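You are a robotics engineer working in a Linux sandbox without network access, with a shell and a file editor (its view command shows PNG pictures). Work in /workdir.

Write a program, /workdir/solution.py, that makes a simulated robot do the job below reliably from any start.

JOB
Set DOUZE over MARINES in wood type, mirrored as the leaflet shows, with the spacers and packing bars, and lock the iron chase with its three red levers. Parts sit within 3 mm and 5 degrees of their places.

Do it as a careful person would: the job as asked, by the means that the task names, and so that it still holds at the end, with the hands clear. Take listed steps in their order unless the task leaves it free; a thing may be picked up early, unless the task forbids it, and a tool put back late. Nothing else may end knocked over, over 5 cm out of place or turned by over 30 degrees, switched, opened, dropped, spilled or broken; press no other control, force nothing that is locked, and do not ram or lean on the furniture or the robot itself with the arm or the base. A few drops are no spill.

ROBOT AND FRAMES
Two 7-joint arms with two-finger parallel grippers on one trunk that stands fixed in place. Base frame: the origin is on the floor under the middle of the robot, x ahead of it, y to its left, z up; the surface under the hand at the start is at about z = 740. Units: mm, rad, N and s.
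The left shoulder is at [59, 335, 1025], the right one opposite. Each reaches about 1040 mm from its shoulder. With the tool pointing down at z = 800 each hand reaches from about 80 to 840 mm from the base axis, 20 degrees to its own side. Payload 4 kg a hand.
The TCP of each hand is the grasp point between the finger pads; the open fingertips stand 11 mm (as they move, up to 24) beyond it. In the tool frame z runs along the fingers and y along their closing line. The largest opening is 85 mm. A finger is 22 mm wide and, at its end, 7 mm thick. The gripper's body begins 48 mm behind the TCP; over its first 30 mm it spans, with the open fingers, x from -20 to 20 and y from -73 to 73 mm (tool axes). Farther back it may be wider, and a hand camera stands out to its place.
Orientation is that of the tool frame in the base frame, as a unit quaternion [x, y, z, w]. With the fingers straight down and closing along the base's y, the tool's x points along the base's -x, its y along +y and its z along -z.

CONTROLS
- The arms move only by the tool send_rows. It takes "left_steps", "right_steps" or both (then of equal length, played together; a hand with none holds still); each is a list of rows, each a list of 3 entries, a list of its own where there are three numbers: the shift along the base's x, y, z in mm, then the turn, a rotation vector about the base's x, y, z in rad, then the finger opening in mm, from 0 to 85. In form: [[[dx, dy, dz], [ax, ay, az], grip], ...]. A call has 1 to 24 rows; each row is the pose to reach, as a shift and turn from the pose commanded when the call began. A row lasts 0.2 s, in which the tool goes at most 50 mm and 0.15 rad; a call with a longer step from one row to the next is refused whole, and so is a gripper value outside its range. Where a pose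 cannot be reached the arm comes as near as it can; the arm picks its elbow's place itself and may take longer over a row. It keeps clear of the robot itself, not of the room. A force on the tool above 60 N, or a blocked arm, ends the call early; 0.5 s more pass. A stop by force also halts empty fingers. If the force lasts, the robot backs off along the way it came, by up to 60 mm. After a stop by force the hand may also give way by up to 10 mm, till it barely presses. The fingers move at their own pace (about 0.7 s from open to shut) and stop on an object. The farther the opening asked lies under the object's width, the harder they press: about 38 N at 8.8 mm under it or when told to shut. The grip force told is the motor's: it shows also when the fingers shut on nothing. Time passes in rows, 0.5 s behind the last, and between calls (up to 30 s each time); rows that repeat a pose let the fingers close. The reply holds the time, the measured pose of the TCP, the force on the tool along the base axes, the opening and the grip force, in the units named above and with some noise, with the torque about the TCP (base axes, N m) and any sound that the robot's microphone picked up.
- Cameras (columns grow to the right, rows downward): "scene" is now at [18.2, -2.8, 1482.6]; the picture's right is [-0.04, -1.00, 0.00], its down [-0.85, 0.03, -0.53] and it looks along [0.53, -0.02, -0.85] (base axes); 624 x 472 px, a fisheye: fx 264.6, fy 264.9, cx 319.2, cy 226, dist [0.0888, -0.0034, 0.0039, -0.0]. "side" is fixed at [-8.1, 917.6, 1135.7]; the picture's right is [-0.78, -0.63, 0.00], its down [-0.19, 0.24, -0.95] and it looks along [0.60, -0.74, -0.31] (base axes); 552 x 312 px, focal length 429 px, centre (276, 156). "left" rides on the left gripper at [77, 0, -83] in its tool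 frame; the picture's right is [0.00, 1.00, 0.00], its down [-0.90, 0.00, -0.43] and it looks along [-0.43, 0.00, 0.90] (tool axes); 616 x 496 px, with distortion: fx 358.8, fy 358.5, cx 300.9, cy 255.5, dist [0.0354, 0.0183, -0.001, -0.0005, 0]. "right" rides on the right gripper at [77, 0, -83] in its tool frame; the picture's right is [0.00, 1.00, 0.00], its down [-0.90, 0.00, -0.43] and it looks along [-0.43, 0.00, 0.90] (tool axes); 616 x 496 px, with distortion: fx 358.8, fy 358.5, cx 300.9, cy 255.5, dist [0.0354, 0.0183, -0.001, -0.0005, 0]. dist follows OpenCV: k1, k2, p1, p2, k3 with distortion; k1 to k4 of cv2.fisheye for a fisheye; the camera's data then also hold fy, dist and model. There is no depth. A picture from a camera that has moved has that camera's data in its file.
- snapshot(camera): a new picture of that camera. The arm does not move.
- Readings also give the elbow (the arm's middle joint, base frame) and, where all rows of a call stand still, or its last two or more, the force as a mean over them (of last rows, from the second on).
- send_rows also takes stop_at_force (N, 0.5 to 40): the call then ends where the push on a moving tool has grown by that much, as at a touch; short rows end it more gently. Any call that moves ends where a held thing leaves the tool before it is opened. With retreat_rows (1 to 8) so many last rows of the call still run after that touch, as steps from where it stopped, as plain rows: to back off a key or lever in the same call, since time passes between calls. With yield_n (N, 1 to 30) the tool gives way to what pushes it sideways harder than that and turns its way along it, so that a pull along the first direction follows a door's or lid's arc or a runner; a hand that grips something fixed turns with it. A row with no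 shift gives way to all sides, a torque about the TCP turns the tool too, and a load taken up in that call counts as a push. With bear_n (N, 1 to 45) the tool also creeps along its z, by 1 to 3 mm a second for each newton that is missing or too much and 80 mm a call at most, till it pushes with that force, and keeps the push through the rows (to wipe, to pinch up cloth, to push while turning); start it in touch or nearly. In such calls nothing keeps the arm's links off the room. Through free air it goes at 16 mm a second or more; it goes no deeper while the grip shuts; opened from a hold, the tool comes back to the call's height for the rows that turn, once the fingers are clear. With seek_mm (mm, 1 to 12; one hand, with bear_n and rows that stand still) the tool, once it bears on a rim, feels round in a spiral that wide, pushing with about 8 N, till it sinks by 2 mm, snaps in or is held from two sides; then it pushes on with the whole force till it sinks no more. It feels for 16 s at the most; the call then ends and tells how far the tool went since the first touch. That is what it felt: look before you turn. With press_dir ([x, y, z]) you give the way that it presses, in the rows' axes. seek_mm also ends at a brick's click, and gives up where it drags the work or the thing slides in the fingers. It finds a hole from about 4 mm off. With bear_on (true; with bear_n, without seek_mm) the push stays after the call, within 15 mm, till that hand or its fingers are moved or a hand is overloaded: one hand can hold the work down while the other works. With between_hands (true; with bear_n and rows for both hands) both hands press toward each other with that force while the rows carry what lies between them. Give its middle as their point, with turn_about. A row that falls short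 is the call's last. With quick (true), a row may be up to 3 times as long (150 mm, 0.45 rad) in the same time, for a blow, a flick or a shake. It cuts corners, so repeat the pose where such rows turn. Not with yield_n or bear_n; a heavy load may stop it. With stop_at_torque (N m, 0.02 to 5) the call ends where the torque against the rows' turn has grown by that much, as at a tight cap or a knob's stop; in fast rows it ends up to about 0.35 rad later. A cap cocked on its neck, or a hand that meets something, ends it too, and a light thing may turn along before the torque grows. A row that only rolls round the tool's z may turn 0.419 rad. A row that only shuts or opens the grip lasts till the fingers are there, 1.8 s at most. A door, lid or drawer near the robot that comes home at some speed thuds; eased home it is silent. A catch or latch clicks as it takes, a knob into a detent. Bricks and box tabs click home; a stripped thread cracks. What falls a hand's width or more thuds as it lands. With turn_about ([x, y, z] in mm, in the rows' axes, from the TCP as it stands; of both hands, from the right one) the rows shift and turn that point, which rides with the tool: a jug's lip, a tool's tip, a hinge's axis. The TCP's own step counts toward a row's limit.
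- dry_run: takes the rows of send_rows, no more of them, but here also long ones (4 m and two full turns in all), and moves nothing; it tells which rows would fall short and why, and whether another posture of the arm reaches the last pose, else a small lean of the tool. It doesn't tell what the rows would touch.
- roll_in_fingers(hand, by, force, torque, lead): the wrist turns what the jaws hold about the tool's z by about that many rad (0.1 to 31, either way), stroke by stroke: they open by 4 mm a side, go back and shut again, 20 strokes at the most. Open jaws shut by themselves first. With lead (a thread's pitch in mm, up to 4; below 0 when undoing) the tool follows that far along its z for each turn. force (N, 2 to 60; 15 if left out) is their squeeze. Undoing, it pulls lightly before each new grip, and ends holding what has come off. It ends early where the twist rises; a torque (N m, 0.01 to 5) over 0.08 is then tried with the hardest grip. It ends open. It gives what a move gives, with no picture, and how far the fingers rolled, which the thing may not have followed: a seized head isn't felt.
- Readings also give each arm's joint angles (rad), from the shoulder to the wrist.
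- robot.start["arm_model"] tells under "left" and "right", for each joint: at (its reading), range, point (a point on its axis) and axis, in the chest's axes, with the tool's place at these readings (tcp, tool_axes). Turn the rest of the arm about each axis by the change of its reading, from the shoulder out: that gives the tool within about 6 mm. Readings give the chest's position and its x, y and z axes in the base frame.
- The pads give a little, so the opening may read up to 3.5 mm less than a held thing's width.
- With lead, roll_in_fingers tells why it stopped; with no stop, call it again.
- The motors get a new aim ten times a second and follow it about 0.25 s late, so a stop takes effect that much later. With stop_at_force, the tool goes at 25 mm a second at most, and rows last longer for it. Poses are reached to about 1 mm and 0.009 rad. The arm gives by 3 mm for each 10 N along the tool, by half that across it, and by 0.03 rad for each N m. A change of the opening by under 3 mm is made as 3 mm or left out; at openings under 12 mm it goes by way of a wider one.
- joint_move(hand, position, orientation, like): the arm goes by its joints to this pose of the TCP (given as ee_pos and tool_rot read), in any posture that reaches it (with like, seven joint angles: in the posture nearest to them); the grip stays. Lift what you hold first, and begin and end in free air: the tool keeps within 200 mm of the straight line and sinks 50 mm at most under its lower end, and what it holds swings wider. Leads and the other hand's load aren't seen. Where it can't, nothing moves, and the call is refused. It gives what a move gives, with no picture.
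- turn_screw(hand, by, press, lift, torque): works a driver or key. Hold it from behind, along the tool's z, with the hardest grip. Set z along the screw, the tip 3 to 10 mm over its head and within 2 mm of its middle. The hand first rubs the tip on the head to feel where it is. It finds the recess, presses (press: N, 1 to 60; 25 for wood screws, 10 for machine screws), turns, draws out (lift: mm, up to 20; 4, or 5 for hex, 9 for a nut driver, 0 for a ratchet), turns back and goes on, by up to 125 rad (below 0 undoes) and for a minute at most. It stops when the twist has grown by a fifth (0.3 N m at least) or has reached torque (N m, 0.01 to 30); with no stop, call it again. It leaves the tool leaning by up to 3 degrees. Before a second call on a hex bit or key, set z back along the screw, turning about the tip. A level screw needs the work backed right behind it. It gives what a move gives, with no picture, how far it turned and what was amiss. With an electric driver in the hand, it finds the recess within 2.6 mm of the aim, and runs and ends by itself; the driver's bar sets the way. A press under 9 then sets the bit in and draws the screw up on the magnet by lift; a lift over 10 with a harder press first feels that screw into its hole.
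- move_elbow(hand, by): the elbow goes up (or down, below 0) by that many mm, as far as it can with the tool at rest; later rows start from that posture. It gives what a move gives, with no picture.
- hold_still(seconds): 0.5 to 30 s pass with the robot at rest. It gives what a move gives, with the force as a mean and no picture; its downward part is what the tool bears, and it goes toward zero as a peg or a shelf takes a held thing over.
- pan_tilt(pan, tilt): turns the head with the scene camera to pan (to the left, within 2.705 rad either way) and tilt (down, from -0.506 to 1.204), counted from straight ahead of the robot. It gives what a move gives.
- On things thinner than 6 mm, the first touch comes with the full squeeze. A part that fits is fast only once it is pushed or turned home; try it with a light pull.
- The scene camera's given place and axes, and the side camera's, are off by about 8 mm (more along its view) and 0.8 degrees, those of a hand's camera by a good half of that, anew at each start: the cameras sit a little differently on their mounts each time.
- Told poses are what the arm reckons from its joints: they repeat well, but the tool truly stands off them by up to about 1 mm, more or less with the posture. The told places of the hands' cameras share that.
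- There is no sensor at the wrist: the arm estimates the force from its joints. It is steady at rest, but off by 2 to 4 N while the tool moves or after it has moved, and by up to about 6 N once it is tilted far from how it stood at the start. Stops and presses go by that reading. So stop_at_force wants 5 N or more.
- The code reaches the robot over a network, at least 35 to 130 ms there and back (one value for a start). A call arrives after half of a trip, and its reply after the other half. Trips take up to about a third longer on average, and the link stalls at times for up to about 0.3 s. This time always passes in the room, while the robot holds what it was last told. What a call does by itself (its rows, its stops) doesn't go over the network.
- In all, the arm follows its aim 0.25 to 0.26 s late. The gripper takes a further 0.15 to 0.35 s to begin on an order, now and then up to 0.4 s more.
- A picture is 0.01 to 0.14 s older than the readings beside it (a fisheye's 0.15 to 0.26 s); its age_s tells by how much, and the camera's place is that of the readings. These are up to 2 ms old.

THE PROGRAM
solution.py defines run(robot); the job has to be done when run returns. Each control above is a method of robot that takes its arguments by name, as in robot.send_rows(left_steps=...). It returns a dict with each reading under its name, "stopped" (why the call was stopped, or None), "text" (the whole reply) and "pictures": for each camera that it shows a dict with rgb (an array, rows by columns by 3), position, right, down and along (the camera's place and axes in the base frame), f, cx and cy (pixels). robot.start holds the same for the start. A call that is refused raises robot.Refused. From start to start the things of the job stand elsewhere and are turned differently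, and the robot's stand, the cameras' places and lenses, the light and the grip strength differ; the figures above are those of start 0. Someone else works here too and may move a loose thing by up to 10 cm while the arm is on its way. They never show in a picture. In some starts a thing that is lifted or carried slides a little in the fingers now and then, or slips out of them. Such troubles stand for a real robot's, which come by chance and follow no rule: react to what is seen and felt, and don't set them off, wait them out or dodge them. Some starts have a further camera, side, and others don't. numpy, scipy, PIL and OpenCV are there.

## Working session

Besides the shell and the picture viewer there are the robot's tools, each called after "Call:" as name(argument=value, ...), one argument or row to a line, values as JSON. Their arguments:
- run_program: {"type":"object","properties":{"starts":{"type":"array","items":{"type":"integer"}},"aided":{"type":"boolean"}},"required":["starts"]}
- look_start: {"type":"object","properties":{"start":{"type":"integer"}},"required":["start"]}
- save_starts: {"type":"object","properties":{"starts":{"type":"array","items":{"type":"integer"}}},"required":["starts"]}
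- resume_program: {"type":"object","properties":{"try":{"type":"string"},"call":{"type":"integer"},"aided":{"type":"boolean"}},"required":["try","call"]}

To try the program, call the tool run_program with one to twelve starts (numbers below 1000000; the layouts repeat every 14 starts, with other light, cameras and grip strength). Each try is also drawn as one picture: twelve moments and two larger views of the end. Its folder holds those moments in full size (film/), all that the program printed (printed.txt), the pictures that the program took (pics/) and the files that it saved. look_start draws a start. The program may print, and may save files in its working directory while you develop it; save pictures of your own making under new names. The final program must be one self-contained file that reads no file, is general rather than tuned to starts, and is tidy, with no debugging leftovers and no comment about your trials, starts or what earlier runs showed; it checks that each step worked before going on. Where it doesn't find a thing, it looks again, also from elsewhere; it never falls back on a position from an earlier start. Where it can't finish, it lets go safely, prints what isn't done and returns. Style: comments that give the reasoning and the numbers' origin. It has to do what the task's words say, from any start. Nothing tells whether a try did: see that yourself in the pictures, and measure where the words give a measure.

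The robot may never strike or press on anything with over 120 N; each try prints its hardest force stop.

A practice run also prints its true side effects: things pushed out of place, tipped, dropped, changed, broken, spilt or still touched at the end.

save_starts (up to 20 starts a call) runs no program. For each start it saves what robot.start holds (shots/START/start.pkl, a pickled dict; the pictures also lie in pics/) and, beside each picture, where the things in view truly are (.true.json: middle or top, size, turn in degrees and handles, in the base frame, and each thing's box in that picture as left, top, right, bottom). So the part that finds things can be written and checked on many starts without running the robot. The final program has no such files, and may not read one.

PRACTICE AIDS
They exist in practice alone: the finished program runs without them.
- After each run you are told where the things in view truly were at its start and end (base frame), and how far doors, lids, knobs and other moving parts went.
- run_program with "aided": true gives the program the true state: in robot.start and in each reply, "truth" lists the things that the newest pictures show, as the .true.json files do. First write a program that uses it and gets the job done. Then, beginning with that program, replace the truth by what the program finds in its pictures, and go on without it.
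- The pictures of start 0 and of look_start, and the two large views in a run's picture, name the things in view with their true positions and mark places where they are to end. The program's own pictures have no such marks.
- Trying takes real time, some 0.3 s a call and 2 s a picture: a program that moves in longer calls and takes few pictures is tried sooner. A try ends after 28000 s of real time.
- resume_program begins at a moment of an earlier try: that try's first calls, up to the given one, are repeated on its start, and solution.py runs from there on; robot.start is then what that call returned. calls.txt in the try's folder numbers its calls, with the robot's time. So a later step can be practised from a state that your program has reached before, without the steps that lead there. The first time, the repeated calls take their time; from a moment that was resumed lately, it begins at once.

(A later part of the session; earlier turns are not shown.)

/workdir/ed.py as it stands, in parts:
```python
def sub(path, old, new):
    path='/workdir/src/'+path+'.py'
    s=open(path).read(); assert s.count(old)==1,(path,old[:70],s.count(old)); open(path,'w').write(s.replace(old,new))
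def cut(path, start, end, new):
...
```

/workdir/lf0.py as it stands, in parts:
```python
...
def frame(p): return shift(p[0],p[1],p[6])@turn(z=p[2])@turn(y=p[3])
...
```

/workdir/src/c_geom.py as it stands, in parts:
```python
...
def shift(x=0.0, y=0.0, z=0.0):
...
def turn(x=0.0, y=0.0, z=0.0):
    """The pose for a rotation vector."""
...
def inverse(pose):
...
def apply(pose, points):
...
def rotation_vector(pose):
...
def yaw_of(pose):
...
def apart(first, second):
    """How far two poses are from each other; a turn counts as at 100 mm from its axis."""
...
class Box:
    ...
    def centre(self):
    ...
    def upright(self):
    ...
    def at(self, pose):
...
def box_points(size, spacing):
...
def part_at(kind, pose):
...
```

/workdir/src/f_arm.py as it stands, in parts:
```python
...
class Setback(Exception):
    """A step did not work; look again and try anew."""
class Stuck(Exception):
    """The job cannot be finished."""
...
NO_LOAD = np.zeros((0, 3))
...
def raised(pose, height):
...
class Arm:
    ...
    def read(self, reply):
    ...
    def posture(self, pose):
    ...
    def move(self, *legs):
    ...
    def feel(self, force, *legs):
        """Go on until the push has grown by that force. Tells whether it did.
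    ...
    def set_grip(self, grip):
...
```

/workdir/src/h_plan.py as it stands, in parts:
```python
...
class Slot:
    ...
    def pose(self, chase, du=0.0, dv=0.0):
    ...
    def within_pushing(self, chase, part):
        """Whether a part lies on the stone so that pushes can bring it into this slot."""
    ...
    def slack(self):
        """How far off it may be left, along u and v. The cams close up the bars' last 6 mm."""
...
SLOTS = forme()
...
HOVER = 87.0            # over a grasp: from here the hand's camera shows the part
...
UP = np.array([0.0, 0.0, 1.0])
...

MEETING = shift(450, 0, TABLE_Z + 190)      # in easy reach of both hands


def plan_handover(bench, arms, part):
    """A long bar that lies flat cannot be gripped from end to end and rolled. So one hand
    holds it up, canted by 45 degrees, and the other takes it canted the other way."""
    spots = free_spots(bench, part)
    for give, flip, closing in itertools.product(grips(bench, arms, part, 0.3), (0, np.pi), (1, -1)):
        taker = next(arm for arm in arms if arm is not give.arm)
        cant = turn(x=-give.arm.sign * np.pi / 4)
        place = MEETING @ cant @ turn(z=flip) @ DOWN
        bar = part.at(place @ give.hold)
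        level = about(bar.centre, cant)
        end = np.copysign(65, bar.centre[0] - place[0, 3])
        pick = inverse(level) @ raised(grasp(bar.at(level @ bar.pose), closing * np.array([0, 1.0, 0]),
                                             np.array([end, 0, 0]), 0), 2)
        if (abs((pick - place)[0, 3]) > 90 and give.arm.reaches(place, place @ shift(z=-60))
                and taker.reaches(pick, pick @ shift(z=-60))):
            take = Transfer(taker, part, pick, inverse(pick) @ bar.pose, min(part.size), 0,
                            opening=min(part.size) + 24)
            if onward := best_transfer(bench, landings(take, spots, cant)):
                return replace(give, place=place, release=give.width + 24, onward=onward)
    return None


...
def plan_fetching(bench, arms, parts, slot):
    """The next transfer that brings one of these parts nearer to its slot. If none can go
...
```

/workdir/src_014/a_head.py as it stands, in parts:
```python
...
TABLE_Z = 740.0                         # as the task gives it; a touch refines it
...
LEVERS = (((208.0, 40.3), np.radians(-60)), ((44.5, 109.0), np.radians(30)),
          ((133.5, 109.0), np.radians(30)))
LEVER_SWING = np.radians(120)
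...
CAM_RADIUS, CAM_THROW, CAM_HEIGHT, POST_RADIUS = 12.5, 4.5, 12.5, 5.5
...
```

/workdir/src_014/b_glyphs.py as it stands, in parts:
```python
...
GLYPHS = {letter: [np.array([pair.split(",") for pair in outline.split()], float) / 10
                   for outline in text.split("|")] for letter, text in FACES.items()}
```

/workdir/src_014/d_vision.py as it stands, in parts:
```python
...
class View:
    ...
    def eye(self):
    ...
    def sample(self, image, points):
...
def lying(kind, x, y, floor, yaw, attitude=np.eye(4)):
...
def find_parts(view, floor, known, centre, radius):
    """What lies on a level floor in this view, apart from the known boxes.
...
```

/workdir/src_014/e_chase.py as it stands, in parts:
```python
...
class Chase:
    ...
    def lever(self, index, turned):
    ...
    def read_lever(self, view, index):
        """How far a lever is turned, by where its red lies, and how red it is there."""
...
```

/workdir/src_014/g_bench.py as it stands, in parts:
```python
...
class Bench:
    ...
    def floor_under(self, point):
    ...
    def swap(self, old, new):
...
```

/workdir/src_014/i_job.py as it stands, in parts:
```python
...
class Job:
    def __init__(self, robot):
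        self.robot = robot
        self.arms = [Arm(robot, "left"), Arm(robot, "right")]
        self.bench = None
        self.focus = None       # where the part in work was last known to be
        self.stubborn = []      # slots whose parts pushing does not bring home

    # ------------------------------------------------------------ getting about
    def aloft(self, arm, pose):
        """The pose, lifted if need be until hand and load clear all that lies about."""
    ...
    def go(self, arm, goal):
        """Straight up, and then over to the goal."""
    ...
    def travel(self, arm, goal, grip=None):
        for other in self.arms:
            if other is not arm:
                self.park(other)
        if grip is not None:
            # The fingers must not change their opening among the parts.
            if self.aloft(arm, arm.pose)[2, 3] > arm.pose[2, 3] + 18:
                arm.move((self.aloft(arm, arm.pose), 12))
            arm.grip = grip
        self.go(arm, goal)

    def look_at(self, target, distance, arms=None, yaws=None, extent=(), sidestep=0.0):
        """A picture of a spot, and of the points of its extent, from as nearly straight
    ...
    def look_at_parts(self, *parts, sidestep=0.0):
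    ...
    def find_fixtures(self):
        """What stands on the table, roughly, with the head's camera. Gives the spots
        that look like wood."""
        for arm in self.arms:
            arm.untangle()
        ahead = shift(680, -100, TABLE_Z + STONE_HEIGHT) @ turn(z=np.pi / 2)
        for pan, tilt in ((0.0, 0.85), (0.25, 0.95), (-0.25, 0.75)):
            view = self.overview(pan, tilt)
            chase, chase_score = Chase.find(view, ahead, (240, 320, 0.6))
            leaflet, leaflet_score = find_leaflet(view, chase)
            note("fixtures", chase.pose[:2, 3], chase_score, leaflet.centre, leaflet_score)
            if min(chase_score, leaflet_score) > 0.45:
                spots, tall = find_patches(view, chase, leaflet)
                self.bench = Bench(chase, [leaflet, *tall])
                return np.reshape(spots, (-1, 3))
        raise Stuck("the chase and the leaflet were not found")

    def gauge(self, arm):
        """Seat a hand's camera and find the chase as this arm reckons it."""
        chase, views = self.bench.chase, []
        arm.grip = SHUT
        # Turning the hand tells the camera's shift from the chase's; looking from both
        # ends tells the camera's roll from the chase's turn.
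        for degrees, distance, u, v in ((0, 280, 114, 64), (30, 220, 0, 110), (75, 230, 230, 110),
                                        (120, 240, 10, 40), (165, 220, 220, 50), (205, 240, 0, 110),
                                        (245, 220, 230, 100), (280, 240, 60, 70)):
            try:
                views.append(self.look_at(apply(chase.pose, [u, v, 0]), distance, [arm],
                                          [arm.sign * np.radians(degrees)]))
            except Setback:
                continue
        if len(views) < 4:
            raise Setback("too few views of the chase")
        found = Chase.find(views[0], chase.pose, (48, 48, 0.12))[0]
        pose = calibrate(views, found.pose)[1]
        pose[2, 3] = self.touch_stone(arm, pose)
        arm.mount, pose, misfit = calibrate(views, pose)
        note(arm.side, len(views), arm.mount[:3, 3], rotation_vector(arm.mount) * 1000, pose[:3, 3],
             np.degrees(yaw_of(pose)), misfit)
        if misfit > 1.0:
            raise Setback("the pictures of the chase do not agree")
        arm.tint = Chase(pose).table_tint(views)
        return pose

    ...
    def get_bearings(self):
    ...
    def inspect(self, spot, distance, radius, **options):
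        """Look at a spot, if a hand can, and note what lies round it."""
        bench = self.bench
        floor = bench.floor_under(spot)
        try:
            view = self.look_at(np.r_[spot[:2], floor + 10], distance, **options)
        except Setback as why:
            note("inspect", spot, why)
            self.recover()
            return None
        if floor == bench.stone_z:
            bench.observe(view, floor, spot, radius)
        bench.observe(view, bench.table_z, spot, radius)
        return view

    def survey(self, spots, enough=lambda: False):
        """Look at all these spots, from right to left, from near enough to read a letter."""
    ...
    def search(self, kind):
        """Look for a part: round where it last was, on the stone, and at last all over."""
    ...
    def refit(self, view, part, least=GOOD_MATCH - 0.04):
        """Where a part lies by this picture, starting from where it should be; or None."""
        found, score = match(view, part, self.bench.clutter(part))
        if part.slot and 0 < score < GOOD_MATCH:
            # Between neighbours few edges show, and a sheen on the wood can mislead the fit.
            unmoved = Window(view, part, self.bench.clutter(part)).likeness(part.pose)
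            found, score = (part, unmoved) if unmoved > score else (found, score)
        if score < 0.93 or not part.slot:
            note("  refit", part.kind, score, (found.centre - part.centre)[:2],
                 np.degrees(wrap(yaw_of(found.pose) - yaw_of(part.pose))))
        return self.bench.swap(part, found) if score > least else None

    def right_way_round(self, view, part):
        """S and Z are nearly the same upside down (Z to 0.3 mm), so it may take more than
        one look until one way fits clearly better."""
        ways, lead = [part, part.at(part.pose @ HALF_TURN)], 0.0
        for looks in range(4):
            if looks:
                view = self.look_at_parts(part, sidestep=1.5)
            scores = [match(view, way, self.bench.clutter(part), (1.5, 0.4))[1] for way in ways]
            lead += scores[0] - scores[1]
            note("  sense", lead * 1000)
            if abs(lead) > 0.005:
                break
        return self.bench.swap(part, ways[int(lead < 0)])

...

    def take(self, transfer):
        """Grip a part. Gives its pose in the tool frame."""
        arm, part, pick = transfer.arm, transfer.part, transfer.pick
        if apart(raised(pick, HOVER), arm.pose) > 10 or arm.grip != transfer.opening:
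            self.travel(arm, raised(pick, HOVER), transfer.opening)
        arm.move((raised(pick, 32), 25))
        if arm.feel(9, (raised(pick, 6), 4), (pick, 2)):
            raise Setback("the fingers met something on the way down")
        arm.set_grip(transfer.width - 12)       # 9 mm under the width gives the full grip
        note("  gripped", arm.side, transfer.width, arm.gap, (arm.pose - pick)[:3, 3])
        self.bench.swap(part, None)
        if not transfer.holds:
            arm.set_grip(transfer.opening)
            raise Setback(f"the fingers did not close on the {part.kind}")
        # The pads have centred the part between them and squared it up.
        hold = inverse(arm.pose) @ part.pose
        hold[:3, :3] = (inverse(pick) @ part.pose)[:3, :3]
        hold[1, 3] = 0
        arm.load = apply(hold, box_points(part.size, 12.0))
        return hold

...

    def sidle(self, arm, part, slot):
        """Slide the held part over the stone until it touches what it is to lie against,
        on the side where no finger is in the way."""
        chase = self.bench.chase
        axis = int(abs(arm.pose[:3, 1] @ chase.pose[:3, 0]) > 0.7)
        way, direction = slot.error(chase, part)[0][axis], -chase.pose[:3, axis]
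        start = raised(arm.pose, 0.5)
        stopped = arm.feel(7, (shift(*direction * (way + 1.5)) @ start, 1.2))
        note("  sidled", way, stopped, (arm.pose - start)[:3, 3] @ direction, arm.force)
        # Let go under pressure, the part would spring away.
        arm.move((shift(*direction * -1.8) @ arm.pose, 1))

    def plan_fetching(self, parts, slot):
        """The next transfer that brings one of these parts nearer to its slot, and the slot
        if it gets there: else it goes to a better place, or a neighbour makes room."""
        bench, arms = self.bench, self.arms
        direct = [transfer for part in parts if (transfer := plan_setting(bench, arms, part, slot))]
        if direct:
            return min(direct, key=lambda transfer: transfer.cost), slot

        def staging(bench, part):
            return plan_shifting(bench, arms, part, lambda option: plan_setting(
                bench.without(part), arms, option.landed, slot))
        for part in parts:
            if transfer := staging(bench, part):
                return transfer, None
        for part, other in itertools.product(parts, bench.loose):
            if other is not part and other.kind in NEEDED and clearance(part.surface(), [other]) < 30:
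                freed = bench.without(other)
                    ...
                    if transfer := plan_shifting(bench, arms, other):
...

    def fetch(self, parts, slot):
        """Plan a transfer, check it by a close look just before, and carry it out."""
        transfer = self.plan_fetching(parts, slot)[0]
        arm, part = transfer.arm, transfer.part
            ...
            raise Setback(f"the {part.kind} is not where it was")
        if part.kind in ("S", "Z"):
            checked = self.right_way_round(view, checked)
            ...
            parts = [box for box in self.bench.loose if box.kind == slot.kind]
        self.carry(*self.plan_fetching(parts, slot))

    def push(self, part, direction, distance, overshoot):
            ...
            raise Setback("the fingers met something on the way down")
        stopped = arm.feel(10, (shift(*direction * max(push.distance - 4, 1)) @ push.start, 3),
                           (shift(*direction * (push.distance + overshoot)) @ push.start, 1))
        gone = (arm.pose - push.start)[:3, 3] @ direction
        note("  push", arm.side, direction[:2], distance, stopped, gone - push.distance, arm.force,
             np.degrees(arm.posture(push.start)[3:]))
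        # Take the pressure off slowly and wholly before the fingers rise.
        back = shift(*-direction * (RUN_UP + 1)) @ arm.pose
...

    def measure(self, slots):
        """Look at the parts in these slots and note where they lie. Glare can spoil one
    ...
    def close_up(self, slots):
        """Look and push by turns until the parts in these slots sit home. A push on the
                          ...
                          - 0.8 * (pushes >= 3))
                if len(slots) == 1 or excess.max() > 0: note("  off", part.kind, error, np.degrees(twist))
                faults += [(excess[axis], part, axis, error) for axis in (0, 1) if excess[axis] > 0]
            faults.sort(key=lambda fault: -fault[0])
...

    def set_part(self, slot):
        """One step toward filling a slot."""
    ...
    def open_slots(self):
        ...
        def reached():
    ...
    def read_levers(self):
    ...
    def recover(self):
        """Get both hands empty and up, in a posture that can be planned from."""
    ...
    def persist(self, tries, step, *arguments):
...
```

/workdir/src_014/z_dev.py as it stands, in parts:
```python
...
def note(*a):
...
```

```bash
cd /workdir && cp -r src src_pre15 && cat ed.py && cat > /tmp/e1.py <<'EOF'
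import sys; sys.path.insert(0,'/workdir')
from ed import sub, cut
J='src/i_job.py'
sub(J,'''        self.stubborn = []      # slots whose parts pushing does not bring home
''','''        self.errand = None      # the arm that last set out, and its goal
        self.stubborn = []      # slots whose parts pushing does not bring home
''')
sub(J,'''            arm.grip = grip
        self.go(arm, goal)
''','''            arm.grip = grip
        self.errand = arm, goal
        self.go(arm, goal)
''')
sub(J,'''            note("fixtures", chase.pose[:2, 3], chase_score, leaflet.centre, leaflet_score)
''','')
cut(J,'''        note(arm.side, len(views)''','''        if misfit > 1.0''','')
sub(J,'''        except Setback as why:
            note("inspect", spot, why)
''','''        except Setback:
''')
cut(J,'''        if score < 0.93 or not part.slot:''','''        return self.bench.swap(part, found)''','')
sub(J,'''            note("  sense", lead * 1000)
''','')
cut(J,'''    def take(self, transfer):''','''    def sidle(self''','''    def grip(self, transfer):
        """Shut the fingers on a part. Gives its pose in the tool frame."""
        arm, part = transfer.arm, transfer.part
        arm.set_grip(transfer.width - 12)       # 9 mm under the width gives the full grip
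        if not transfer.holds:
            arm.set_grip(transfer.opening)
            raise Setback(f"the fingers did not close on the {part.kind}")
        # The pads have centred the part between them and squared it up.
        missed = apply(inverse(arm.pose), transfer.pick[:3, 3])
        hold = shift(missed[0], 0, missed[2]) @ transfer.hold
        arm.load = apply(hold, box_points(part.size, 12.0))
        return hold

    def take(self, transfer):
        arm, pick = transfer.arm, transfer.pick
        if apart(raised(pick, HOVER), arm.pose) > 10 or arm.grip != transfer.opening:
            self.travel(arm, raised(pick, HOVER), transfer.opening)
        arm.move((raised(pick, 32), 25))
        self.bench.swap(transfer.part, None)
        if arm.feel(9, (raised(pick, 6), 4), (pick, 2)):
            raise Setback("the fingers met something on the way down")
        return self.grip(transfer)

    def hand_over(self, give, hold):
        """Pass the held part to the other hand. Gives its pose in that hand's frame."""
        take = give.onward
        self.travel(give.arm, give.landed.pose @ inverse(hold))
        if not give.holds:
            raise Setback(f"the {give.part.kind} slipped out")
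        take.arm.grip = take.opening
        self.go(take.arm, take.pick @ STANDOFF)
        try:
            if take.arm.feel(9, (take.pick, 3)):
                raise Setback("the fingers met something on the way in")
            hold = self.grip(take)
        except Setback:
            take.arm.move((take.pick @ STANDOFF, 10))
            raise
        give.arm.set_grip(give.release)
        give.arm.load = NO_LOAD
        give.arm.move((give.arm.pose @ STANDOFF, 10))
        return hold

    def lower(self, transfer, place, inward=None):
        """Bring the held part over a place and down until it touches. Tells if it is down.

        A bar has only 3 mm to either side down there, but over the cams there is more
        room. So it comes in farther out, and nudges the type inward before it goes on."""
        arm, legs = transfer.arm, [(raised(place, 4), 4), (raised(place, -1), 1)]
        if inward is not None:
            legs = [(shift(*inward * way + (CAM_HEIGHT + 2) * UP) @ place, step)
                    for way, step in ((-3, 4), (2, 1), (0, 1))] + legs
        self.travel(arm, self.aloft(arm, legs[0][0]))
        if transfer.holds:
            arm.feel(8, *legs)
        if not transfer.holds:
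            raise Setback(f"the {transfer.part.kind} slipped out")
        return arm.pose[2, 3] < place[2, 3] + 7

    def let_go(self, arm, opening, part):
        arm.set_grip(opening)
        arm.load = NO_LOAD
        self.bench.swap(None, part)
        self.focus = part.centre
        arm.move((raised(arm.pose, 26), 7))

    def carry(self, transfer, slot):
        """Take a part and set it down; if that fails, put it back."""
        origin, hold = transfer, self.take(transfer)
        arm, chase = transfer.arm, self.bench.chase
        try:
            if transfer.onward:
                hold, transfer = self.hand_over(transfer, hold), transfer.onward
            arm, landed = transfer.arm, transfer.landed
            among_cams = "bar" in slot.kind and self.bench.on_stone(landed.centre)
            inward = -chase.pose[:3, slot.slack().argmax()] if among_cams else None
            if not self.lower(transfer, landed.pose @ inverse(hold), inward):
                raise Setback("something lies where the part should go")
            if np.any(transfer.sidle):
                self.sidle(arm, landed.at(arm.pose @ hold), slot)
        except Setback:
            self.focus = (arm.pose @ hold)[:3, 3]
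            if not transfer.holds:
                self.trail = np.linspace(origin.part.centre, self.focus, 5)
            elif transfer is origin:
                self.lower(transfer, transfer.pick)
                self.let_go(arm, transfer.opening, transfer.part)
            raise
        missed = (arm.pose @ hold - landed.pose)[:2, 3]
        self.let_go(arm, transfer.release, landed.at(shift(*missed) @ landed.pose))

''')
sub(J,'''        stopped = arm.feel(7, (shift(*direction * (way + 1.5)) @ start, 1.2))
        note("  sidled", way, stopped, (arm.pose - start)[:3, 3] @ direction, arm.force)
''','''        arm.feel(7, (shift(*direction * (way + 1.5)) @ start, 1.2))
''')
cut(J,'''    def plan_fetching(self''','''    def fetch(self''','')
sub(J,'''self.plan_fetching(parts, slot)[0]''','''plan_fetching(self.bench, self.arms, parts, slot)''')
sub(J,'''        if part.kind in ("S", "Z"):''','''        if part.kind in ("S", "Z") and checked.upright:''')
sub(J,'''self.carry(*self.plan_fetching(parts, slot))''','''self.carry(plan_fetching(self.bench, self.arms, parts, slot), slot)''')
sub(J,'''        stopped = arm.feel(10, (shift(*direction * max(push.distance - 4, 1)) @ push.start, 3),
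                           (shift(*direction * (push.distance + overshoot)) @ push.start, 1))
''','''        arm.feel(10, (shift(*direction * max(push.distance - 4, 1)) @ push.start, 3),
                 (shift(*direction * (push.distance + overshoot)) @ push.start, 1))
''')
cut(J,'''        note("  push"''','''        # Take the pressure''','')
sub(J,'''                if len(slots) == 1 or excess.max() > 0: note("  off", part.kind, error, np.degrees(twist))
''','')
sub('src/h_plan.py','''MEETING = shift(450, 0, TABLE_Z + 190)      # in easy reach of both hands
''','''MEETING = shift(450, 0, TABLE_Z + 190)      # in easy reach of both hands
STANDOFF = shift(z=-60)                     # a hand comes and goes along its fingers there
''')
sub('src/h_plan.py','''place @ shift(z=-60))''','''place @ STANDOFF)''')
sub('src/h_plan.py','''pick @ shift(z=-60))''','''pick @ STANDOFF)''')
EOF
python3 /tmp/e1.py; grep -n "note(\|show(" src/[a-i]*.py; grep -h -B8 -A6 "slipped" runs/01[2-4]*/notes.txt | cut -c1-220 | head -80
```

```text
def sub(path, old, new):
    path='/workdir/src/'+path+'.py'
    s=open(path).read(); assert s.count(old)==1,(path,old[:70],s.count(old)); open(path,'w').write(s.replace(old,new))
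def cut(path, start, end, new):
    path='/workdir/src/'+path+'.py'
    s=open(path).read(); assert s.count(start)==1,(path,start,s.count(start)); a=s.index(start); b=s.index(end,a) if end else len(s)
    open(path,'w').write(s[:a]+new+s[b:])
src/i_job.py:99:            note("fixtures", chase.pose[:2, 3], chase_score, leaflet.centre, leaflet_score)
src/i_job.py:126:        note(arm.side, len(views), arm.mount[:3, 3], rotation_vector(arm.mount) * 1000, pose[:3, 3],
src/i_job.py:168:            note("inspect", spot, why)
src/i_job.py:228:            note("  refit", part.kind, score, (found.centre - part.centre)[:2],
src/i_job.py:241:            note("  sense", lead * 1000)
src/i_job.py:257:        note("  gripped", arm.side, transfer.width, arm.gap, (arm.pose - pick)[:3, 3])
src/i_job.py:281:        note("  landed", bool(arm.reply["stopped"]), (arm.pose - place)[:3, 3], arm.force, arm.gap)
src/i_job.py:297:        note("  carry", arm.side, "direct" if slot else "shift", transfer.cost, transfer.opening,
src/i_job.py:323:        note("  sidled", way, stopped, (arm.pose - start)[:3, 3] @ direction, arm.force)
src/i_job.py:382:        note("  push", arm.side, direction[:2], distance, stopped, gone - push.distance, arm.force,
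src/i_job.py:417:                if len(slots) == 1 or excess.max() > 0: note("  off", part.kind, error, np.degrees(twist))
src/i_job.py:463:                    if steps[slot] == 1: note("==", SLOTS.index(slot), slot.kind, max(a.reply["time_s"] for a in self.arms))
src/i_job.py:468:                note("SETBACK", why)
src/i_job.py:473:                show(self.bench.loose)
src/i_job.py:498:            note("  lever", index, arm.side, np.degrees(goal), np.degrees(reached()), arm.force, stop)
src/i_job.py:511:        note("  levers", [(round(np.degrees(a), 1), round(r, 2)) for a, r in readings])
src/i_job.py:524:                    note("SETBACK", why)
src/i_job.py:536:        note("    proof", " | ".join(out))
src/i_job.py:556:                note("SETBACK", why)Traceback (most recent call last):
  File "/tmp/e1.py", line 4, in <module>
    sub(J,'''        self.stubborn = []      # slots whose parts pushing does not bring home
    ~~~^^^^^^^^^^^^^^^^^^^^^^^^^^^^^^^^^^^^^^^^^^^^^^^^^^^^^^^^^^^^^^^^^^^^^^^^^^^^^^^^^^^^^
    ''','''        self.errand = None      # the arm that last set out, and its goal
    ^^^^^^^^^^^^^^^^^^^^^^^^^^^^^^^^^^^^^^^^^^^^^^^^^^^^^^^^^^^^^^^^^^^^^^^^^^^^^^^^
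            self.stubborn = []      # slots whose parts pushing does not bring home
            ^^^^^^^^^^^^^^^^^^^^^^^^^^^^^^^^^^^^^^^^^^^^^^^^^^^^^^^^^^^^^^^^^^^^^^^
    ''')
    ^^^^
  File "/workdir/ed.py", line 3, in sub
    s=open(path).read(); assert s.count(old)==1,(path,old[:70],s.count(old)); open(path,'w').write(s.replace(old,new))
      ~~~~^^^^^^
FileNotFoundError: [Errno 2] No such file or directory: '/workdir/src/src/i_job.py.py'
```

```bash
cd /workdir && python3 - <<'EOF'
s=open('/tmp/e1.py').read()
s=s.replace("J='src/i_job.py'","J='i_job'").replace("'src/h_plan.py'","'h_plan'")
s=s.replace('''            if not transfer.holds:
                self.trail = np.linspace(origin.part.centre, self.focus, 5)
            elif transfer is origin:
''','''            if transfer.holds and transfer is origin:
''').replace("self.bench.on_stone(landed.centre)","self.bench.floor_under(landed.centre) == self.bench.stone_z")
open('/tmp/e1.py','w').write(s)
EOF
python3 /tmp/e1.py; grep -n "note(\|show(" src/[a-i]*.py; grep -h -B5 -A5 "left the\|slipped\|leaves" runs/01[2-4]*/notes.txt | cut -c1-220 | head -80
```

```text
src/i_job.py:453:                    if steps[slot] == 1: note("==", SLOTS.index(slot), slot.kind, max(a.reply["time_s"] for a in self.arms))
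src/i_job.py:458:                note("SETBACK", why)
src/i_job.py:463:                show(self.bench.loose)
src/i_job.py:488:            note("  lever", index, arm.side, np.degrees(goal), np.degrees(reached()), arm.force, stop)
src/i_job.py:501:        note("  levers", [(round(np.degrees(a), 1), round(r, 2)) for a, r in readings])
src/i_job.py:514:                    note("SETBACK", why)
src/i_job.py:526:        note("    proof", " | ".join(out))
src/i_job.py:546:                note("SETBACK", why)
  refit long bar 0.99 [-2.66 -0.17] -0.15 #83 c445
  off long bar [-0.17  2.66] -0.15 #83 c445
  refit short bar 0.99 [0.55 0.32] 0.05 #84 c448
  carry left direct 0.76 26 [69.99  0.    0.  ] [30.61  0.    0.  ] #84 c448
  gripped left 12 12.0 [-0.43  0.34 -0.64] #84 c451
    REPLY stopped in row 8 (left hand): the held thing left the tool; the commanded pose is now the measured one | [] #84 c452
SETBACK stopped in row 8 (left hand): the held thing left the tool; the commanded pose is now the measured one #84 c452
C 509.9 238.5 94 @321 | P 577.7 239.3 90 @304 | short bar 719.6 220.6 172 @256 #85 c456
  refit spacer 0.99 [0.26 0.08] 0.25 #86 c459
  off spacer [ 0.08 -0.26] 0.25 #86 c459
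  refit D 0.98 [ 0.84 -0.32] 1.23 #86 c459
  off D [-0.32 -0.84] 1.23 #86 c459
--
  off spacer [ 0.05 -0.23] 0.24 #50 c216
== 7 strip 471.6 #50 c216
  refit strip 0.97 [ 0.06 -0.04] 0.01 #51 c219
  carry left direct 0.18 22 [128.12   0.     0.  ] [305.49   0.     0.  ] #51 c219
  gripped left 8 8.0 [-0.18  0.01  0.84] #51 c222
    REPLY stopped in row 8 (left hand): the held thing left the tool; the commanded pose is now the measured one | [] #51 c223
SETBACK stopped in row 8 (left hand): the held thing left the tool; the commanded pose is now the measured one #51 c223
A 797.8 204.0 114 @269 | C 511.2 237.8 94 @281 | E 600.4 -221.8 -52 @227 | I 438.5 34.2 -42 @280 | M 606.9 187.3 71 @282 | N 426.0 -133.8 25 @257 | P 581.7 237.9 90 @313 | R 421.7 145.3 37 @276 | S 671.3 434.3 21 @270 | 
  refit strip 0.97 [-0.21  0.12] -0.03 #55 c235
  carry left direct 0.17 22 [126.89   0.     0.  ] [305.49   0.     0.  ] #55 c235
  gripped left 8 8.0 [ 0.27 -0.09 -0.76] #55 c238
  landed False [ 0.32 -0.3   0.3 ] [-2.1  1.5  4.2] 8.0 #55 c241
--
  off S [ 0.84 -0.29] -0.75 #80 c402
  refit strip 0.92 [3.2  0.28] -0.01 #81 c405
  refit long bar 0.99 [ 0.01 -0.03] -0.03 #83 c409
  carry right direct 0.86 26 [93.32  0.    0.  ] [307.09   0.     0.  ] #83 c409
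  gripped right 12 11.9 [ 0.01 -0.29 -0.04] #83 c413
    REPLY stopped in row 17 (right hand): the held thing left the tool; the commanded pose is now the measured one | [] #83 c414
SETBACK stopped in row 17 (right hand): the held thing left the tool; the commanded pose is now the measured one #83 c414
C 509.3 238.0 94 @187 | P 580.0 238.0 90 @203 | short bar 734.1 270.5 -169 @275 | wood 654.9 -221.7 27 @inf #84 c418
  refit spacer 0.93 [-0.95  0.81] -0.67 #85 c420
  off M [-1.27  1.91] 0.47 #85 c420
  push right [ 1. -0.] 1.91 False 0.48 [-5.  -2.1  3.3] [202.14   0.     0.  ] #85 c423
  refit spacer 0.92 [-0.32 -0.  ] -0.01 #86 c426
```

```bash
cd /workdir && cat > /tmp/e2.py <<'EOF'
import sys; sys.path.insert(0,'/workdir')
from ed import sub, cut
J='i_job'
cut(J,'''    def set_part(self, slot):''','''    # ------------------------------------------------------------------ locking''','''    def set_part(self, slot):
        """One step toward filling a slot."""
        bench = self.bench
        parts = [box for box in bench.loose if box.kind == slot.kind]
        for part in parts:
            if slot.within_pushing(bench.chase, part) and slot not in self.stubborn:
                bench.swap(part, replace(part, slot=slot))
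                return self.close_up([slot])
        self.stubborn = []
        return self.fetch(parts, slot)

    def compose(self):
        """Fill the slots in their order. The whole forme is checked before each bar goes
        into its narrow place, after any setback, and at the end."""
        bench, setbacks, steps, checked = self.bench, Counter(), Counter(), None
        while True:
            missing = bench.open_slots()
            slot = missing[0] if missing else None
            steps[slot] += 1
            if setbacks[slot] > 8 or steps[slot] > 35:
                raise Stuck(f"the {slot.kind if slot else 'forme'} cannot be brought home")
            try:
                if lost := bench.note_losses():
                    self.search(lost[0])
                elif checked != len(missing) < len(SLOTS) and (not slot or "bar" in slot.kind or setbacks[slot]):
                    self.close_up(SLOTS)
                    checked = len(missing)
                elif slot:
                    self.set_part(slot)
                else:
                    return
            except Setback:
                setbacks[slot] += 1
                checked = None
                arm, goal = self.errand
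                arm.troubles.append(goal)
                self.recover()
                bench.note_losses()
                if self.focus is not None:
                    self.inspect(self.focus, 250, 200)

''')
sub(J,'''            return any(box.kind == kind for box in bench.loose)
''','''            return kind not in bench.note_losses()
''')
sub(J,'''            note("  lever", index, arm.side, np.degrees(goal), np.degrees(reached()), arm.force, stop)
''','')
cut(J,'''    def read_levers(self):''','''    # --------------------------------------------------------------- after trouble''','''    def read_levers(self):
        chase = self.bench.chase
        levers = [chase.lever(index, turned) for index in range(len(LEVERS)) for turned in (0, 1, 2)]
        view = self.look_at_parts(*levers)
        chase.turned = [chase.read_lever(view, index) for index in range(len(LEVERS))]

    def lock(self):
        chase = self.bench.chase
        self.persist(3, self.read_levers)
        for index in range(len(LEVERS)):
            for _ in range(4):
                if not chase.locked(index):
                    with contextlib.suppress(Stuck):
                        self.persist(1, self.swing, index)
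                    self.persist(3, self.read_levers)
            if not chase.locked(index):
                raise Stuck("a lever does not go home")

    def proof(self):
        """A last look at the locked forme, against the task's 3 mm and 5 degrees."""
        for part in self.measure(SLOTS):
            error, twist = part.slot.error(self.bench.chase, part)
            # The cams press the short bar against whichever line ends last.
            if np.linalg.norm(error) > 3 or abs(twist) > np.radians(5):
                raise Stuck(f"the {part.kind} has moved in the locking")

''')
cut(J,'''    def persist(self''',None,'''    def persist(self, tries, step, *arguments):
        for attempt in range(tries):
            try:
                return step(*arguments)
            except Setback as why:
                self.recover()
                if attempt == tries - 1:
                    raise Stuck(str(why)) from why

    def withdraw(self):
        """Leave with both hands empty and clear of the work."""
        if self.bench:
            self.recover()
            for arm in self.arms:
                self.persist(2, self.park, arm)

    def left_to_do(self):
        slots = self.bench.open_slots() if self.bench else SLOTS
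        levers = sum(not (self.bench and self.bench.chase.locked(index)) for index in range(len(LEVERS)))
        return f"not set: {', '.join(slot.kind for slot in slots) or 'none'}; levers open: {levers}"


def run(robot):
    job = Job(robot)
    try:
        job.survey(job.get_bearings())
        job.compose()
        job.lock()
        job.persist(2, job.proof)
        print("DOUZE over MARINES is set and the chase is locked.")
    except (Stuck, Setback, robot.Refused) as why:
        print(f"Not finished: {why} ({job.left_to_do()}).")
    try:
        job.withdraw()
    except (Stuck, Setback, robot.Refused) as why:
        print(f"A hand is not back at rest: {why}.")
''')
sub(J,'''            # The cams press the short bar against whichever line ends last.
''','')
sub('a_head','import functools\n','import contextlib\nimport functools\n')
sub('e_chase','''        """How far a lever is turned, by where its red lies, and how red it is there."""''','''        """How far a lever is turned, by where its red lies."""''')
sub('e_chase','''        return np.average(angles, weights=weights), red.max()
''','''        return np.average(angles, weights=weights)

    def locked(self, index):
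        return self.turned[index] > LEVER_SWING - np.radians(5)
''')
sub('f_arm','''        """A cost that steers a new attempt away from those that have failed."""
        return 0.7 * sum(apart(raised(pose, (old - pose)[2, 3]), old) < 45 for old in self.troubles)
''','''        """A cost that steers a new attempt away from one that has failed more than once."""
        failures = sum(apart(raised(pose, (old - pose)[2, 3]), old) < 30 for old in self.troubles)
        return 0.9 * max(failures - 1, 0)
''')
G='g_bench'
sub(G,'''        self.chase, self.tall, self.parts = chase, tall, list(parts)
''','''        self.chase, self.tall, self.parts = chase, tall, list(parts)
        self.upset = set()      # kinds that have been lost sight of, and so may lie any way up
''')
sub(G,'''    def floor_under(self''','''    def open_slots(self):
        return [slot for slot in SLOTS if all(part.slot != slot for part in self.parts)]

    def note_losses(self):
        """The kinds of which fewer are known than the forme takes."""
        wanted = Counter(slot.kind for slot in self.open_slots())
        lost = list(wanted - Counter(part.kind for part in self.loose))
        self.upset = self.upset.union(lost).intersection(wanted)
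        return lost

    def floor_under(self''')
sub(G,'find_parts(view, floor, known, centre, radius)','find_parts(view, floor, known, centre, radius, self.upset)')
V='d_vision'
cut(V,'def plain_guesses(','GOOD_MATCH = 0.9','''def attitudes(kind):
    """The ways a fallen part can lie, as turns from upright."""
    sides = [turn(x=np.pi / 2), turn(y=np.pi / 2)]
    if kind in GLYPHS:
        return [*sides, *map(inverse, sides), turn(x=np.pi)]
    return [side for side in sides if part_at(kind, side).height < 40]


def plain_guesses(view, centre, length, yaw, floor, upset):
    """What a patch of bare wood of this length could be: a spacer or a bar, or one of the
    upset kinds on its side or face."""
    # Red over green against red over blue: bars and type give 0.44, spacers 0.54, the
    # strip 0.75.
    spot = centre + [[dx, dy, 0] for dx in (-2, 0, 2) for dy in (-2, 0, 2)]
    hue = view.sample(view.redness, spot).mean() / max(view.sample(view.warmth, spot).mean(), 0.1)
    if length > 130:
        kinds, turns = ["strip" if hue > 0.58 else "long bar"], [0]
    elif length > 70:
        kinds, turns = ["short bar"], [np.pi / 2]
    else:
        kinds, turns = ["spacer"] * int(hue > 0.46), np.arange(4) * np.pi / 4
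    ways = [(kind, np.eye(4), extra) for kind in kinds for extra in turns]
    ways += [(kind, way, extra) for kind in upset.intersection(kinds)
             for way in attitudes(kind) for extra in turns]
    if length < 70 and hue < 0.5:
        ways += [(kind, way, extra) for kind in sorted(upset.intersection(GLYPHS))
                 for way in attitudes(kind) for extra in np.arange(8) * np.pi / 4]
    return [lying(kind, *centre[:2], floor, yaw + extra, way) for kind, way, extra in ways]


''')
sub(V,'''def find_parts(view, floor, known, centre, radius):
    """What lies on a level floor in this view, apart from the known boxes.
''','''def find_parts(view, floor, known, centre, radius, upset=frozenset()):
    """What lies on a level floor in this view, apart from the known boxes. Only the
    upset kinds are looked for in any attitude.
''')
sub(V,'''np.radians(degrees), floor) if whole else []''','''np.radians(degrees), floor, upset) if whole else []''')
sub(V,'''key=lambda pair: pair[1], default=(None, 0.0))''','''key=lambda pair: pair[1] + 0.004 * pair[0].upright, default=(None, 0.0))''')
EOF
python3 /tmp/e2.py && cat > src/z_dev.py <<'EOF'


import pickle, time, os, copy, traceback
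np.set_printoptions(precision=2, suppress=True, linewidth=160)
LIVE = 'run_path' in __name__
NOTES = open('notes.txt', 'w') if LIVE else __import__('sys').stdout
CALLS, LOG, JOB, SNAP = [0], [], [], {}
TEXTS = open('texts.txt' if LIVE else '/dev/null', 'w')
INJECT = None
#INJECT#
def note(*a):
    print(*[round(float(x), 2) if isinstance(x, (float, np.floating)) else x for x in a], f'#{len(LOG) - 1} c{CALLS[0]}', file=NOTES, flush=True)
def att(b): return '' if b.upright else ' ~' + str(b.pose[2, :3].round(1)) + str(b.pose[:2, 2].round(1))
def show(boxes):
    note(" | ".join(f"{b.kind} {b.centre[0]:.1f} {b.centre[1]:.1f} {np.degrees(yaw_of(b.pose)):.0f}{att(b)} @{b.seen_from:.0f}" for b in sorted(boxes, key=lambda b: b.kind)))
def hook(cls, name, before=None, after=None):
    f = getattr(cls, name)
    def g(self, *a, **k):
        if before: before(self, *a, **k)
        out = f(self, *a, **k)
        if after: after(self, out, *a, **k)
        return out
    setattr(cls, name, g)
def keep(x): return {k: (SLOTS.index(v) if k == "slot" and v else v) for k, v in vars(x).items()}
if LIVE:
    deg = lambda arm, p: np.degrees(arm.posture(p)[3:]).round()
    hook(Arm, "look", after=lambda s, v: LOG.append(dict(side=s.side, pose=s.pose, gap=s.gap, offset=s.offset.copy(), mount=s.mount, tint=s.tint, told=v.told,
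         parts=[keep(x) for x in JOB[0].bench.parts], upset=set(JOB[0].bench.upset))))
    hook(Job, "__init__", after=lambda s, o, r: JOB.append(s))
    hook(Setback, "__init__", before=lambda s, *a: note("SETBACK", *a))
    hook(Stuck, "__init__", before=lambda s, *a: note("STUCK", *a))
    hook(Job, "gauge", after=lambda s, p, arm: note(arm.side, arm.mount[:3, 3], rotation_vector(arm.mount) * 1000, p[:3, 3], np.degrees(yaw_of(p))))
    hook(Job, "compose", before=lambda s: show(s.bench.loose))
    hook(Job, "search", before=lambda s, k: note("  search", k), after=lambda s, o, k: show([b for b in s.bench.loose if b.kind in (k, "wood")]))
    hook(Job, "inspect", after=lambda s, o, spot, *a, **k: s.bench.upset and (note("  inspect", spot[:2].round(), o is not None), show([b for b in s.bench.loose if b.kind in s.bench.upset or b.kind == "wood"])))
    hook(Job, "set_part", before=lambda s, slot: note("==", SLOTS.index(slot), slot.kind, max(a.reply["time_s"] for a in s.arms)))
    hook(Job, "carry", before=lambda s, t, slot: note("  carry", t.part.kind + att(t.part), t.arm.side, "handover" if t.onward else "to", (t.onward or t).landed.centre.round(), att((t.onward or t).landed), t.cost, t.opening, deg(t.arm, t.pick), deg(t.arm, t.place)))
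    hook(Job, "grip", after=lambda s, o, t: note("  gripped", t.arm.side, t.width, t.arm.gap, (t.arm.pose - t.pick)[:3, 3], t.arm.force))
    hook(Job, "lower", after=lambda s, o, t, place, *a: note("  landed", bool(t.arm.reply["stopped"]), (t.arm.pose - place)[:3, 3], t.arm.force, t.arm.gap))
    hook(Job, "push", after=lambda s, o, part, d, dist, over: note("  push", o, part.kind, d[:2], dist))
    def errs(s, parts, slots):
        note("  off", " | ".join("%s %.1f %.1f %.1f" % (p.kind[:5], *p.slot.error(s.bench.chase, p)[0], np.degrees(p.slot.error(s.bench.chase, p)[1])) for p in parts))
    hook(Job, "measure", after=errs)
    hook(Job, "read_levers", after=lambda s, o: note("  levers", np.degrees(s.bench.chase.turned)))
    hook(Arm, "play", after=lambda s, o, poses, aim=None, **k: aim is not None and note("  lever", s.side, s.force, o))
    _match = match
    def match(view, part, *a, **k):
        found, score = _match(view, part, *a, **k)
        if __import__('sys')._getframe(1).f_code.co_name == "refit" and (score < 0.93 or not part.slot):
            note("  refit", part.kind + att(part), score, (found.centre - part.centre)[:2])
        return found, score

class Counted:
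    def __init__(s, r): s.r, s.start, s.Refused = r, r.start, r.Refused
    def __getattr__(s, name):
        def call(**k):
            CALLS[0] += 1
            out = getattr(s.r, name)(**k)
            text = out.get("text", "")
            TEXTS.write(f"--- {CALLS[0]} {name} " + " ".join(f"{a}={b[-1] if a.endswith('steps') else b} ({len(b) if a.endswith('steps') else ''})" for a, b in k.items()) + "\n" + text + "\n"); TEXTS.flush()
            if (out.get("stopped") and "as was asked" not in out["stopped"]) or "sound" in text.lower() or "heard" in text.lower():
                note("    REPLY", out.get("stopped"), "|", [l for l in text.splitlines() if "sound" in l.lower() or "heard" in l.lower()])
            return out
        return call

_run = run
def run(robot):
    robot = Counted(robot); t0 = time.time()
    try:
        (INJECT or _run)(robot)
    except Exception as why:
        traceback.print_exc(file=NOTES); print("FAILED", repr(why))
    finally:
        note("END real", time.time() - t0, "cpu", time.process_time())
        job = JOB[0]; b = job.bench
        pickle.dump(dict(log=LOG, chase=b.chase.pose, tall=[keep(x) for x in b.tall], loose=[keep(x) for x in b.loose],
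                         arms={a.side: (a.mount, a.tint, a.offset) for a in job.arms}), open("log.pkl", "wb"))
EOF
cat build.sh; sh build.sh; python3 -c "import solution"; sed -n 1,30p t_find.py
```

```text
cd /workdir; cat src/*.py > solution.py
import sys,time; from dev import load,json,pickle,Image,Rot
from solution import *
def tool_of(d,h):
    T=shift(*d[h+'_ee_pos']); T[:3,:3]=Rot.from_quat(d[h+'_tool_rot']).as_matrix(); return T
def kind(t):
    n=t['name']; return n.split()[1].upper() if n.startswith('letter') else {'blank':'spacer','thin':'strip','short':'short bar','long':'long bar'}[n.split()[0]]
def truth(s):
    return [lying(kind(t),*t['centre'][:2],740,np.radians(t['yaw']+(90 if kind(t)=='short bar' else 180))) for t in json.load(open(f'shots/{s}/pics/000_scene.true.json'))['things']]
def overlay(v,boxes,col=(0,255,0),im=None,k=1):
    im=cv2.resize(v.rgb.astype('u1'),None,fx=k,fy=k,interpolation=cv2.INTER_CUBIC) if im is None else im
    for b in boxes:
        p=(v.project(b.corners())+.5)*k-.5
        cv2.polylines(im,[np.int32(p[[1,3,7,5]]*16)],True,col,1,cv2.LINE_AA,4); cv2.putText(im,b.kind,np.int32(p.max(0)),0,.5,col)
    return im
if __name__=='__main__':
  n=ok=0; ims=[]
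  for s in list(range(14))+[14,15,28,29]:
    d=pickle.load(open(f'shots/{s}/start.pkl','rb')); T=truth(s); msg=[]
    for h in ('left','right'):
        v=View(d['pictures'][h],tool=tool_of(d,h)); t0=time.time(); F,S=find_parts(v,740)
        for t in T:
            if v.shows(t.corners()).all() and np.linalg.norm(t.centre-v.eye)<480:
                n+=1; c=[f for f in F if np.linalg.norm(f.centre-t.centre)<16]
                if not c: msg.append(f'miss {t.kind}@{np.linalg.norm(t.centre-v.eye):.0f}'); continue
                f=c[0]; e=np.degrees(wrap(yaw_of(f.pose)-yaw_of(t.pose)))
                if t.kind in 'IO' or t.kind not in GLYPHS: e=(e+90)%180-90
                if f.kind!=t.kind or abs(e)>5: msg.append(f'{t.kind}->{f.kind} {e:.0f}')
                else: ok+=1
        msg+=[f'extra {f.kind}' for f in F if f.kind not in ('C','P','long bar') and min(np.linalg.norm(f.centre-t.centre) for t in T)>16]
        if s in (4,8,9): ims.append(overlay(v,S,(255,0,255),overlay(v,F))//(2-v.free[...,None]))
```

Call:
run_program(
  starts=[8,9,12],
)

```text
start 8: the program ran to its end; ended at 1402 s after 584 calls; force stops 0; side effects: none; picture: runs/015_start8/film.png
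truly, at the start (base frame, mm): blank spacer middle [787.0, -266.0, 748.0], turned -116.0 degrees; letter d block middle [679.0, -596.0, 752.0], turned 124.0 degrees; letter o block middle [538.0, 128.0, 752.0], turned 17.0 degrees; letter u block middle [847.0, -494.0, 752.0], turned 94.0 degrees; letter z block middle [582.0, -368.0, 752.0], turned 111.0 degrees; letter e block middle [639.0, -324.0, 752.0], turned 81.0 degrees; blank spacer middle [674.0, -517.0, 748.0], turned 101.0 degrees; letter m block middle [631.0, 117.0, 752.0], turned -155.0 degrees; letter a block middle [466.0, -7.0, 752.0], turned -174.0 degrees; letter r block middle [443.0, 357.0, 752.0], turned 94.0 degrees; letter i block middle [523.0, 320.0, 752.0], turned 104.0 degrees; letter n block middle [385.0, -435.0, 752.0], turned -178.0 degrees; letter e block middle [676.0, -427.0, 752.0], turned -137.0 degrees; letter s block middle [529.0, 28.0, 752.0], turned -90.0 degrees; thin spacing strip middle [552.0, 255.0, 748.0], turned -3.0 degrees; short packing bar middle [761.0, 215.0, 748.0], turned 23.0 degrees
truly, at the end (base frame, mm): blank spacer middle [736.0, -27.0, 768.0], turned -90.0 degrees; letter d block middle [736.0, -155.0, 772.0], turned -90.0 degrees; letter o block middle [736.0, -127.0, 772.0], turned -90.0 degrees; letter u block middle [736.0, -99.0, 772.0], turned -90.0 degrees; letter z block middle [736.0, -74.0, 772.0], turned -90.0 degrees; letter e block middle [691.0, -51.0, 772.0], turned -90.0 degrees; blank spacer middle [736.0, -181.0, 768.0], turned 90.0 degrees; letter m block middle [692.0, -177.0, 772.0], turned -90.0 degrees; letter a block middle [692.0, -145.0, 772.0], turned -90.0 degrees; letter r block middle [691.0, -117.0, 772.0],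 turned -90.0 degrees; letter i block middle [692.0, -97.0, 772.0], turned -90.0 degrees; letter n block middle [691.0, -76.0, 772.0], turned -90.0 degrees; letter e block middle [736.0, -51.0, 772.0], turned -90.0 degrees; letter s block middle [692.0, -27.0, 772.0], turned -89.0 degrees; thin spacing strip middle [714.0, -103.0, 768.0], turned 90.0 degrees; short packing bar middle [714.0, -8.0, 768.0], turned 1.0 degrees
Not finished: a lever does not go home (not set: none; levers open: 2).

start 9: the program ran to its end; ended at 1213 s after 528 calls; force stops 0; side effects: none; picture: runs/015_start9/film.png
truly, at the start (base frame, mm): blank spacer middle [569.0, -453.0, 748.0], turned 162.0 degrees; letter d block middle [560.0, -99.0, 752.0], turned 48.0 degrees; letter o block middle [515.0, 381.0, 752.0], turned 38.0 degrees; letter u block middle [811.0, -107.0, 752.0], turned -64.0 degrees; letter z block middle [663.0, -181.0, 752.0], turned -100.0 degrees; letter e block middle [740.0, -416.0, 752.0], turned -70.0 degrees; blank spacer middle [529.0, -196.0, 748.0], turned -69.0 degrees; letter m block middle [459.0, 16.0, 752.0], turned 161.0 degrees; letter a block middle [711.0, 267.0, 752.0], turned 140.0 degrees; letter r block middle [580.0, 422.0, 752.0], turned 166.0 degrees; letter i block middle [526.0, 131.0, 752.0], turned 72.0 degrees; letter n block middle [533.0, -22.0, 752.0], turned 98.0 degrees; letter e block middle [741.0, -142.0, 752.0], turned 109.0 degrees; letter s block middle [572.0, 504.0, 752.0], turned -180.0 degrees; thin spacing strip middle [661.0, 465.0, 748.0], turned 107.0 degrees; short packing bar middle [855.0, 12.0, 748.0], turned 98.0 degrees
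truly, at the end (base frame, mm): blank spacer middle [736.0, -31.0, 768.0], turned 90.0 degrees; letter d block middle [736.0, -5.0, 772.0], turned -90.0 degrees; letter o block middle [736.0, 23.0, 772.0], turned 90.0 degrees; letter u block middle [736.0, 51.0, 772.0], turned -90.0 degrees; letter z block middle [736.0, 76.0, 772.0], turned -90.0 degrees; letter e block middle [736.0, 99.0, 772.0], turned -90.0 degrees; blank spacer middle [736.0, 123.0, 768.0], turned -90.0 degrees; letter m block middle [692.0, -27.0, 772.0], turned -90.0 degrees; letter a block middle [692.0, 5.0, 772.0], turned -90.0 degrees; letter r block middle [692.0, 33.0, 772.0], turned -90.0 degrees; letter i block middle [692.0, 53.0, 772.0], turned 90.0 degrees; letter n block middle [692.0, 74.0, 772.0], turned -90.0 degrees; letter e block middle [691.0, 99.0, 772.0], turned -90.0 degrees; letter s block middle [692.0, 123.0, 772.0], turned -90.0 degrees; thin spacing strip middle [714.0, 46.0, 768.0], turned -90.0 degrees; short packing bar middle [714.0, 142.0, 768.0], turned -178.0 degrees
DOUZE over MARINES is set and the chase is locked.

start 12: the program ran to its end; ended at 1063 s after 473 calls; force stops 0; side effects: none; picture: runs/015_start12/film.png
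truly, at the start (base frame, mm): blank spacer middle [755.0, -107.0, 748.0], turned -152.0 degrees; letter d block middle [699.0, -238.0, 752.0], turned 65.0 degrees; letter o block middle [418.0, 276.0, 752.0], turned 24.0 degrees; letter u block middle [615.0, -533.0, 752.0], turned 5.0 degrees; letter z block middle [482.0, -323.0, 752.0], turned 4.0 degrees; letter e block middle [441.0, -523.0, 752.0], turned -7.0 degrees; blank spacer middle [356.0, -196.0, 748.0], turned 34.0 degrees; letter m block middle [606.0, 188.0, 752.0], turned -109.0 degrees; letter a block middle [797.0, 205.0, 752.0], turned -66.0 degrees; letter r block middle [421.0, 145.0, 752.0], turned -143.0 degrees; letter i block middle [438.0, 35.0, 752.0], turned 138.0 degrees; letter n block middle [426.0, -133.0, 752.0], turned 25.0 degrees; letter e block middle [601.0, -220.0, 752.0], turned 128.0 degrees; letter s block middle [671.0, 435.0, 752.0], turned -159.0 degrees; thin spacing strip middle [479.0, 441.0, 748.0], turned -37.0 degrees; short packing bar middle [556.0, 323.0, 748.0], turned -31.0 degrees
truly, at the end (base frame, mm): blank spacer middle [636.0, 22.0, 768.0], turned -90.0 degrees; letter d block middle [636.0, -105.0, 772.0], turned -90.0 degrees; letter o block middle [636.0, -77.0, 772.0], turned 90.0 degrees; letter u block middle [636.0, -50.0, 772.0], turned -90.0 degrees; letter z block middle [636.0, -25.0, 772.0], turned -90.0 degrees; letter e block middle [636.0, -2.0, 772.0], turned -90.0 degrees; blank spacer middle [636.0, -131.0, 768.0], turned -90.0 degrees; letter m block middle [592.0, -127.0, 772.0], turned -90.0 degrees; letter a block middle [592.0, -95.0, 772.0], turned -90.0 degrees; letter r block middle [592.0, -67.0, 772.0], turned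 -90.0 degrees; letter i block middle [592.0, -47.0, 772.0], turned -90.0 degrees; letter n block middle [592.0, -26.0, 772.0], turned -90.0 degrees; letter e block middle [591.0, -1.0, 772.0], turned -90.0 degrees; letter s block middle [592.0, 23.0, 772.0], turned -90.0 degrees; thin spacing strip middle [614.0, -54.0, 768.0], turned 90.0 degrees; short packing bar middle [614.0, 42.0, 768.0], turned 0.0 degrees
DOUZE over MARINES is set and the chase is locked.
```

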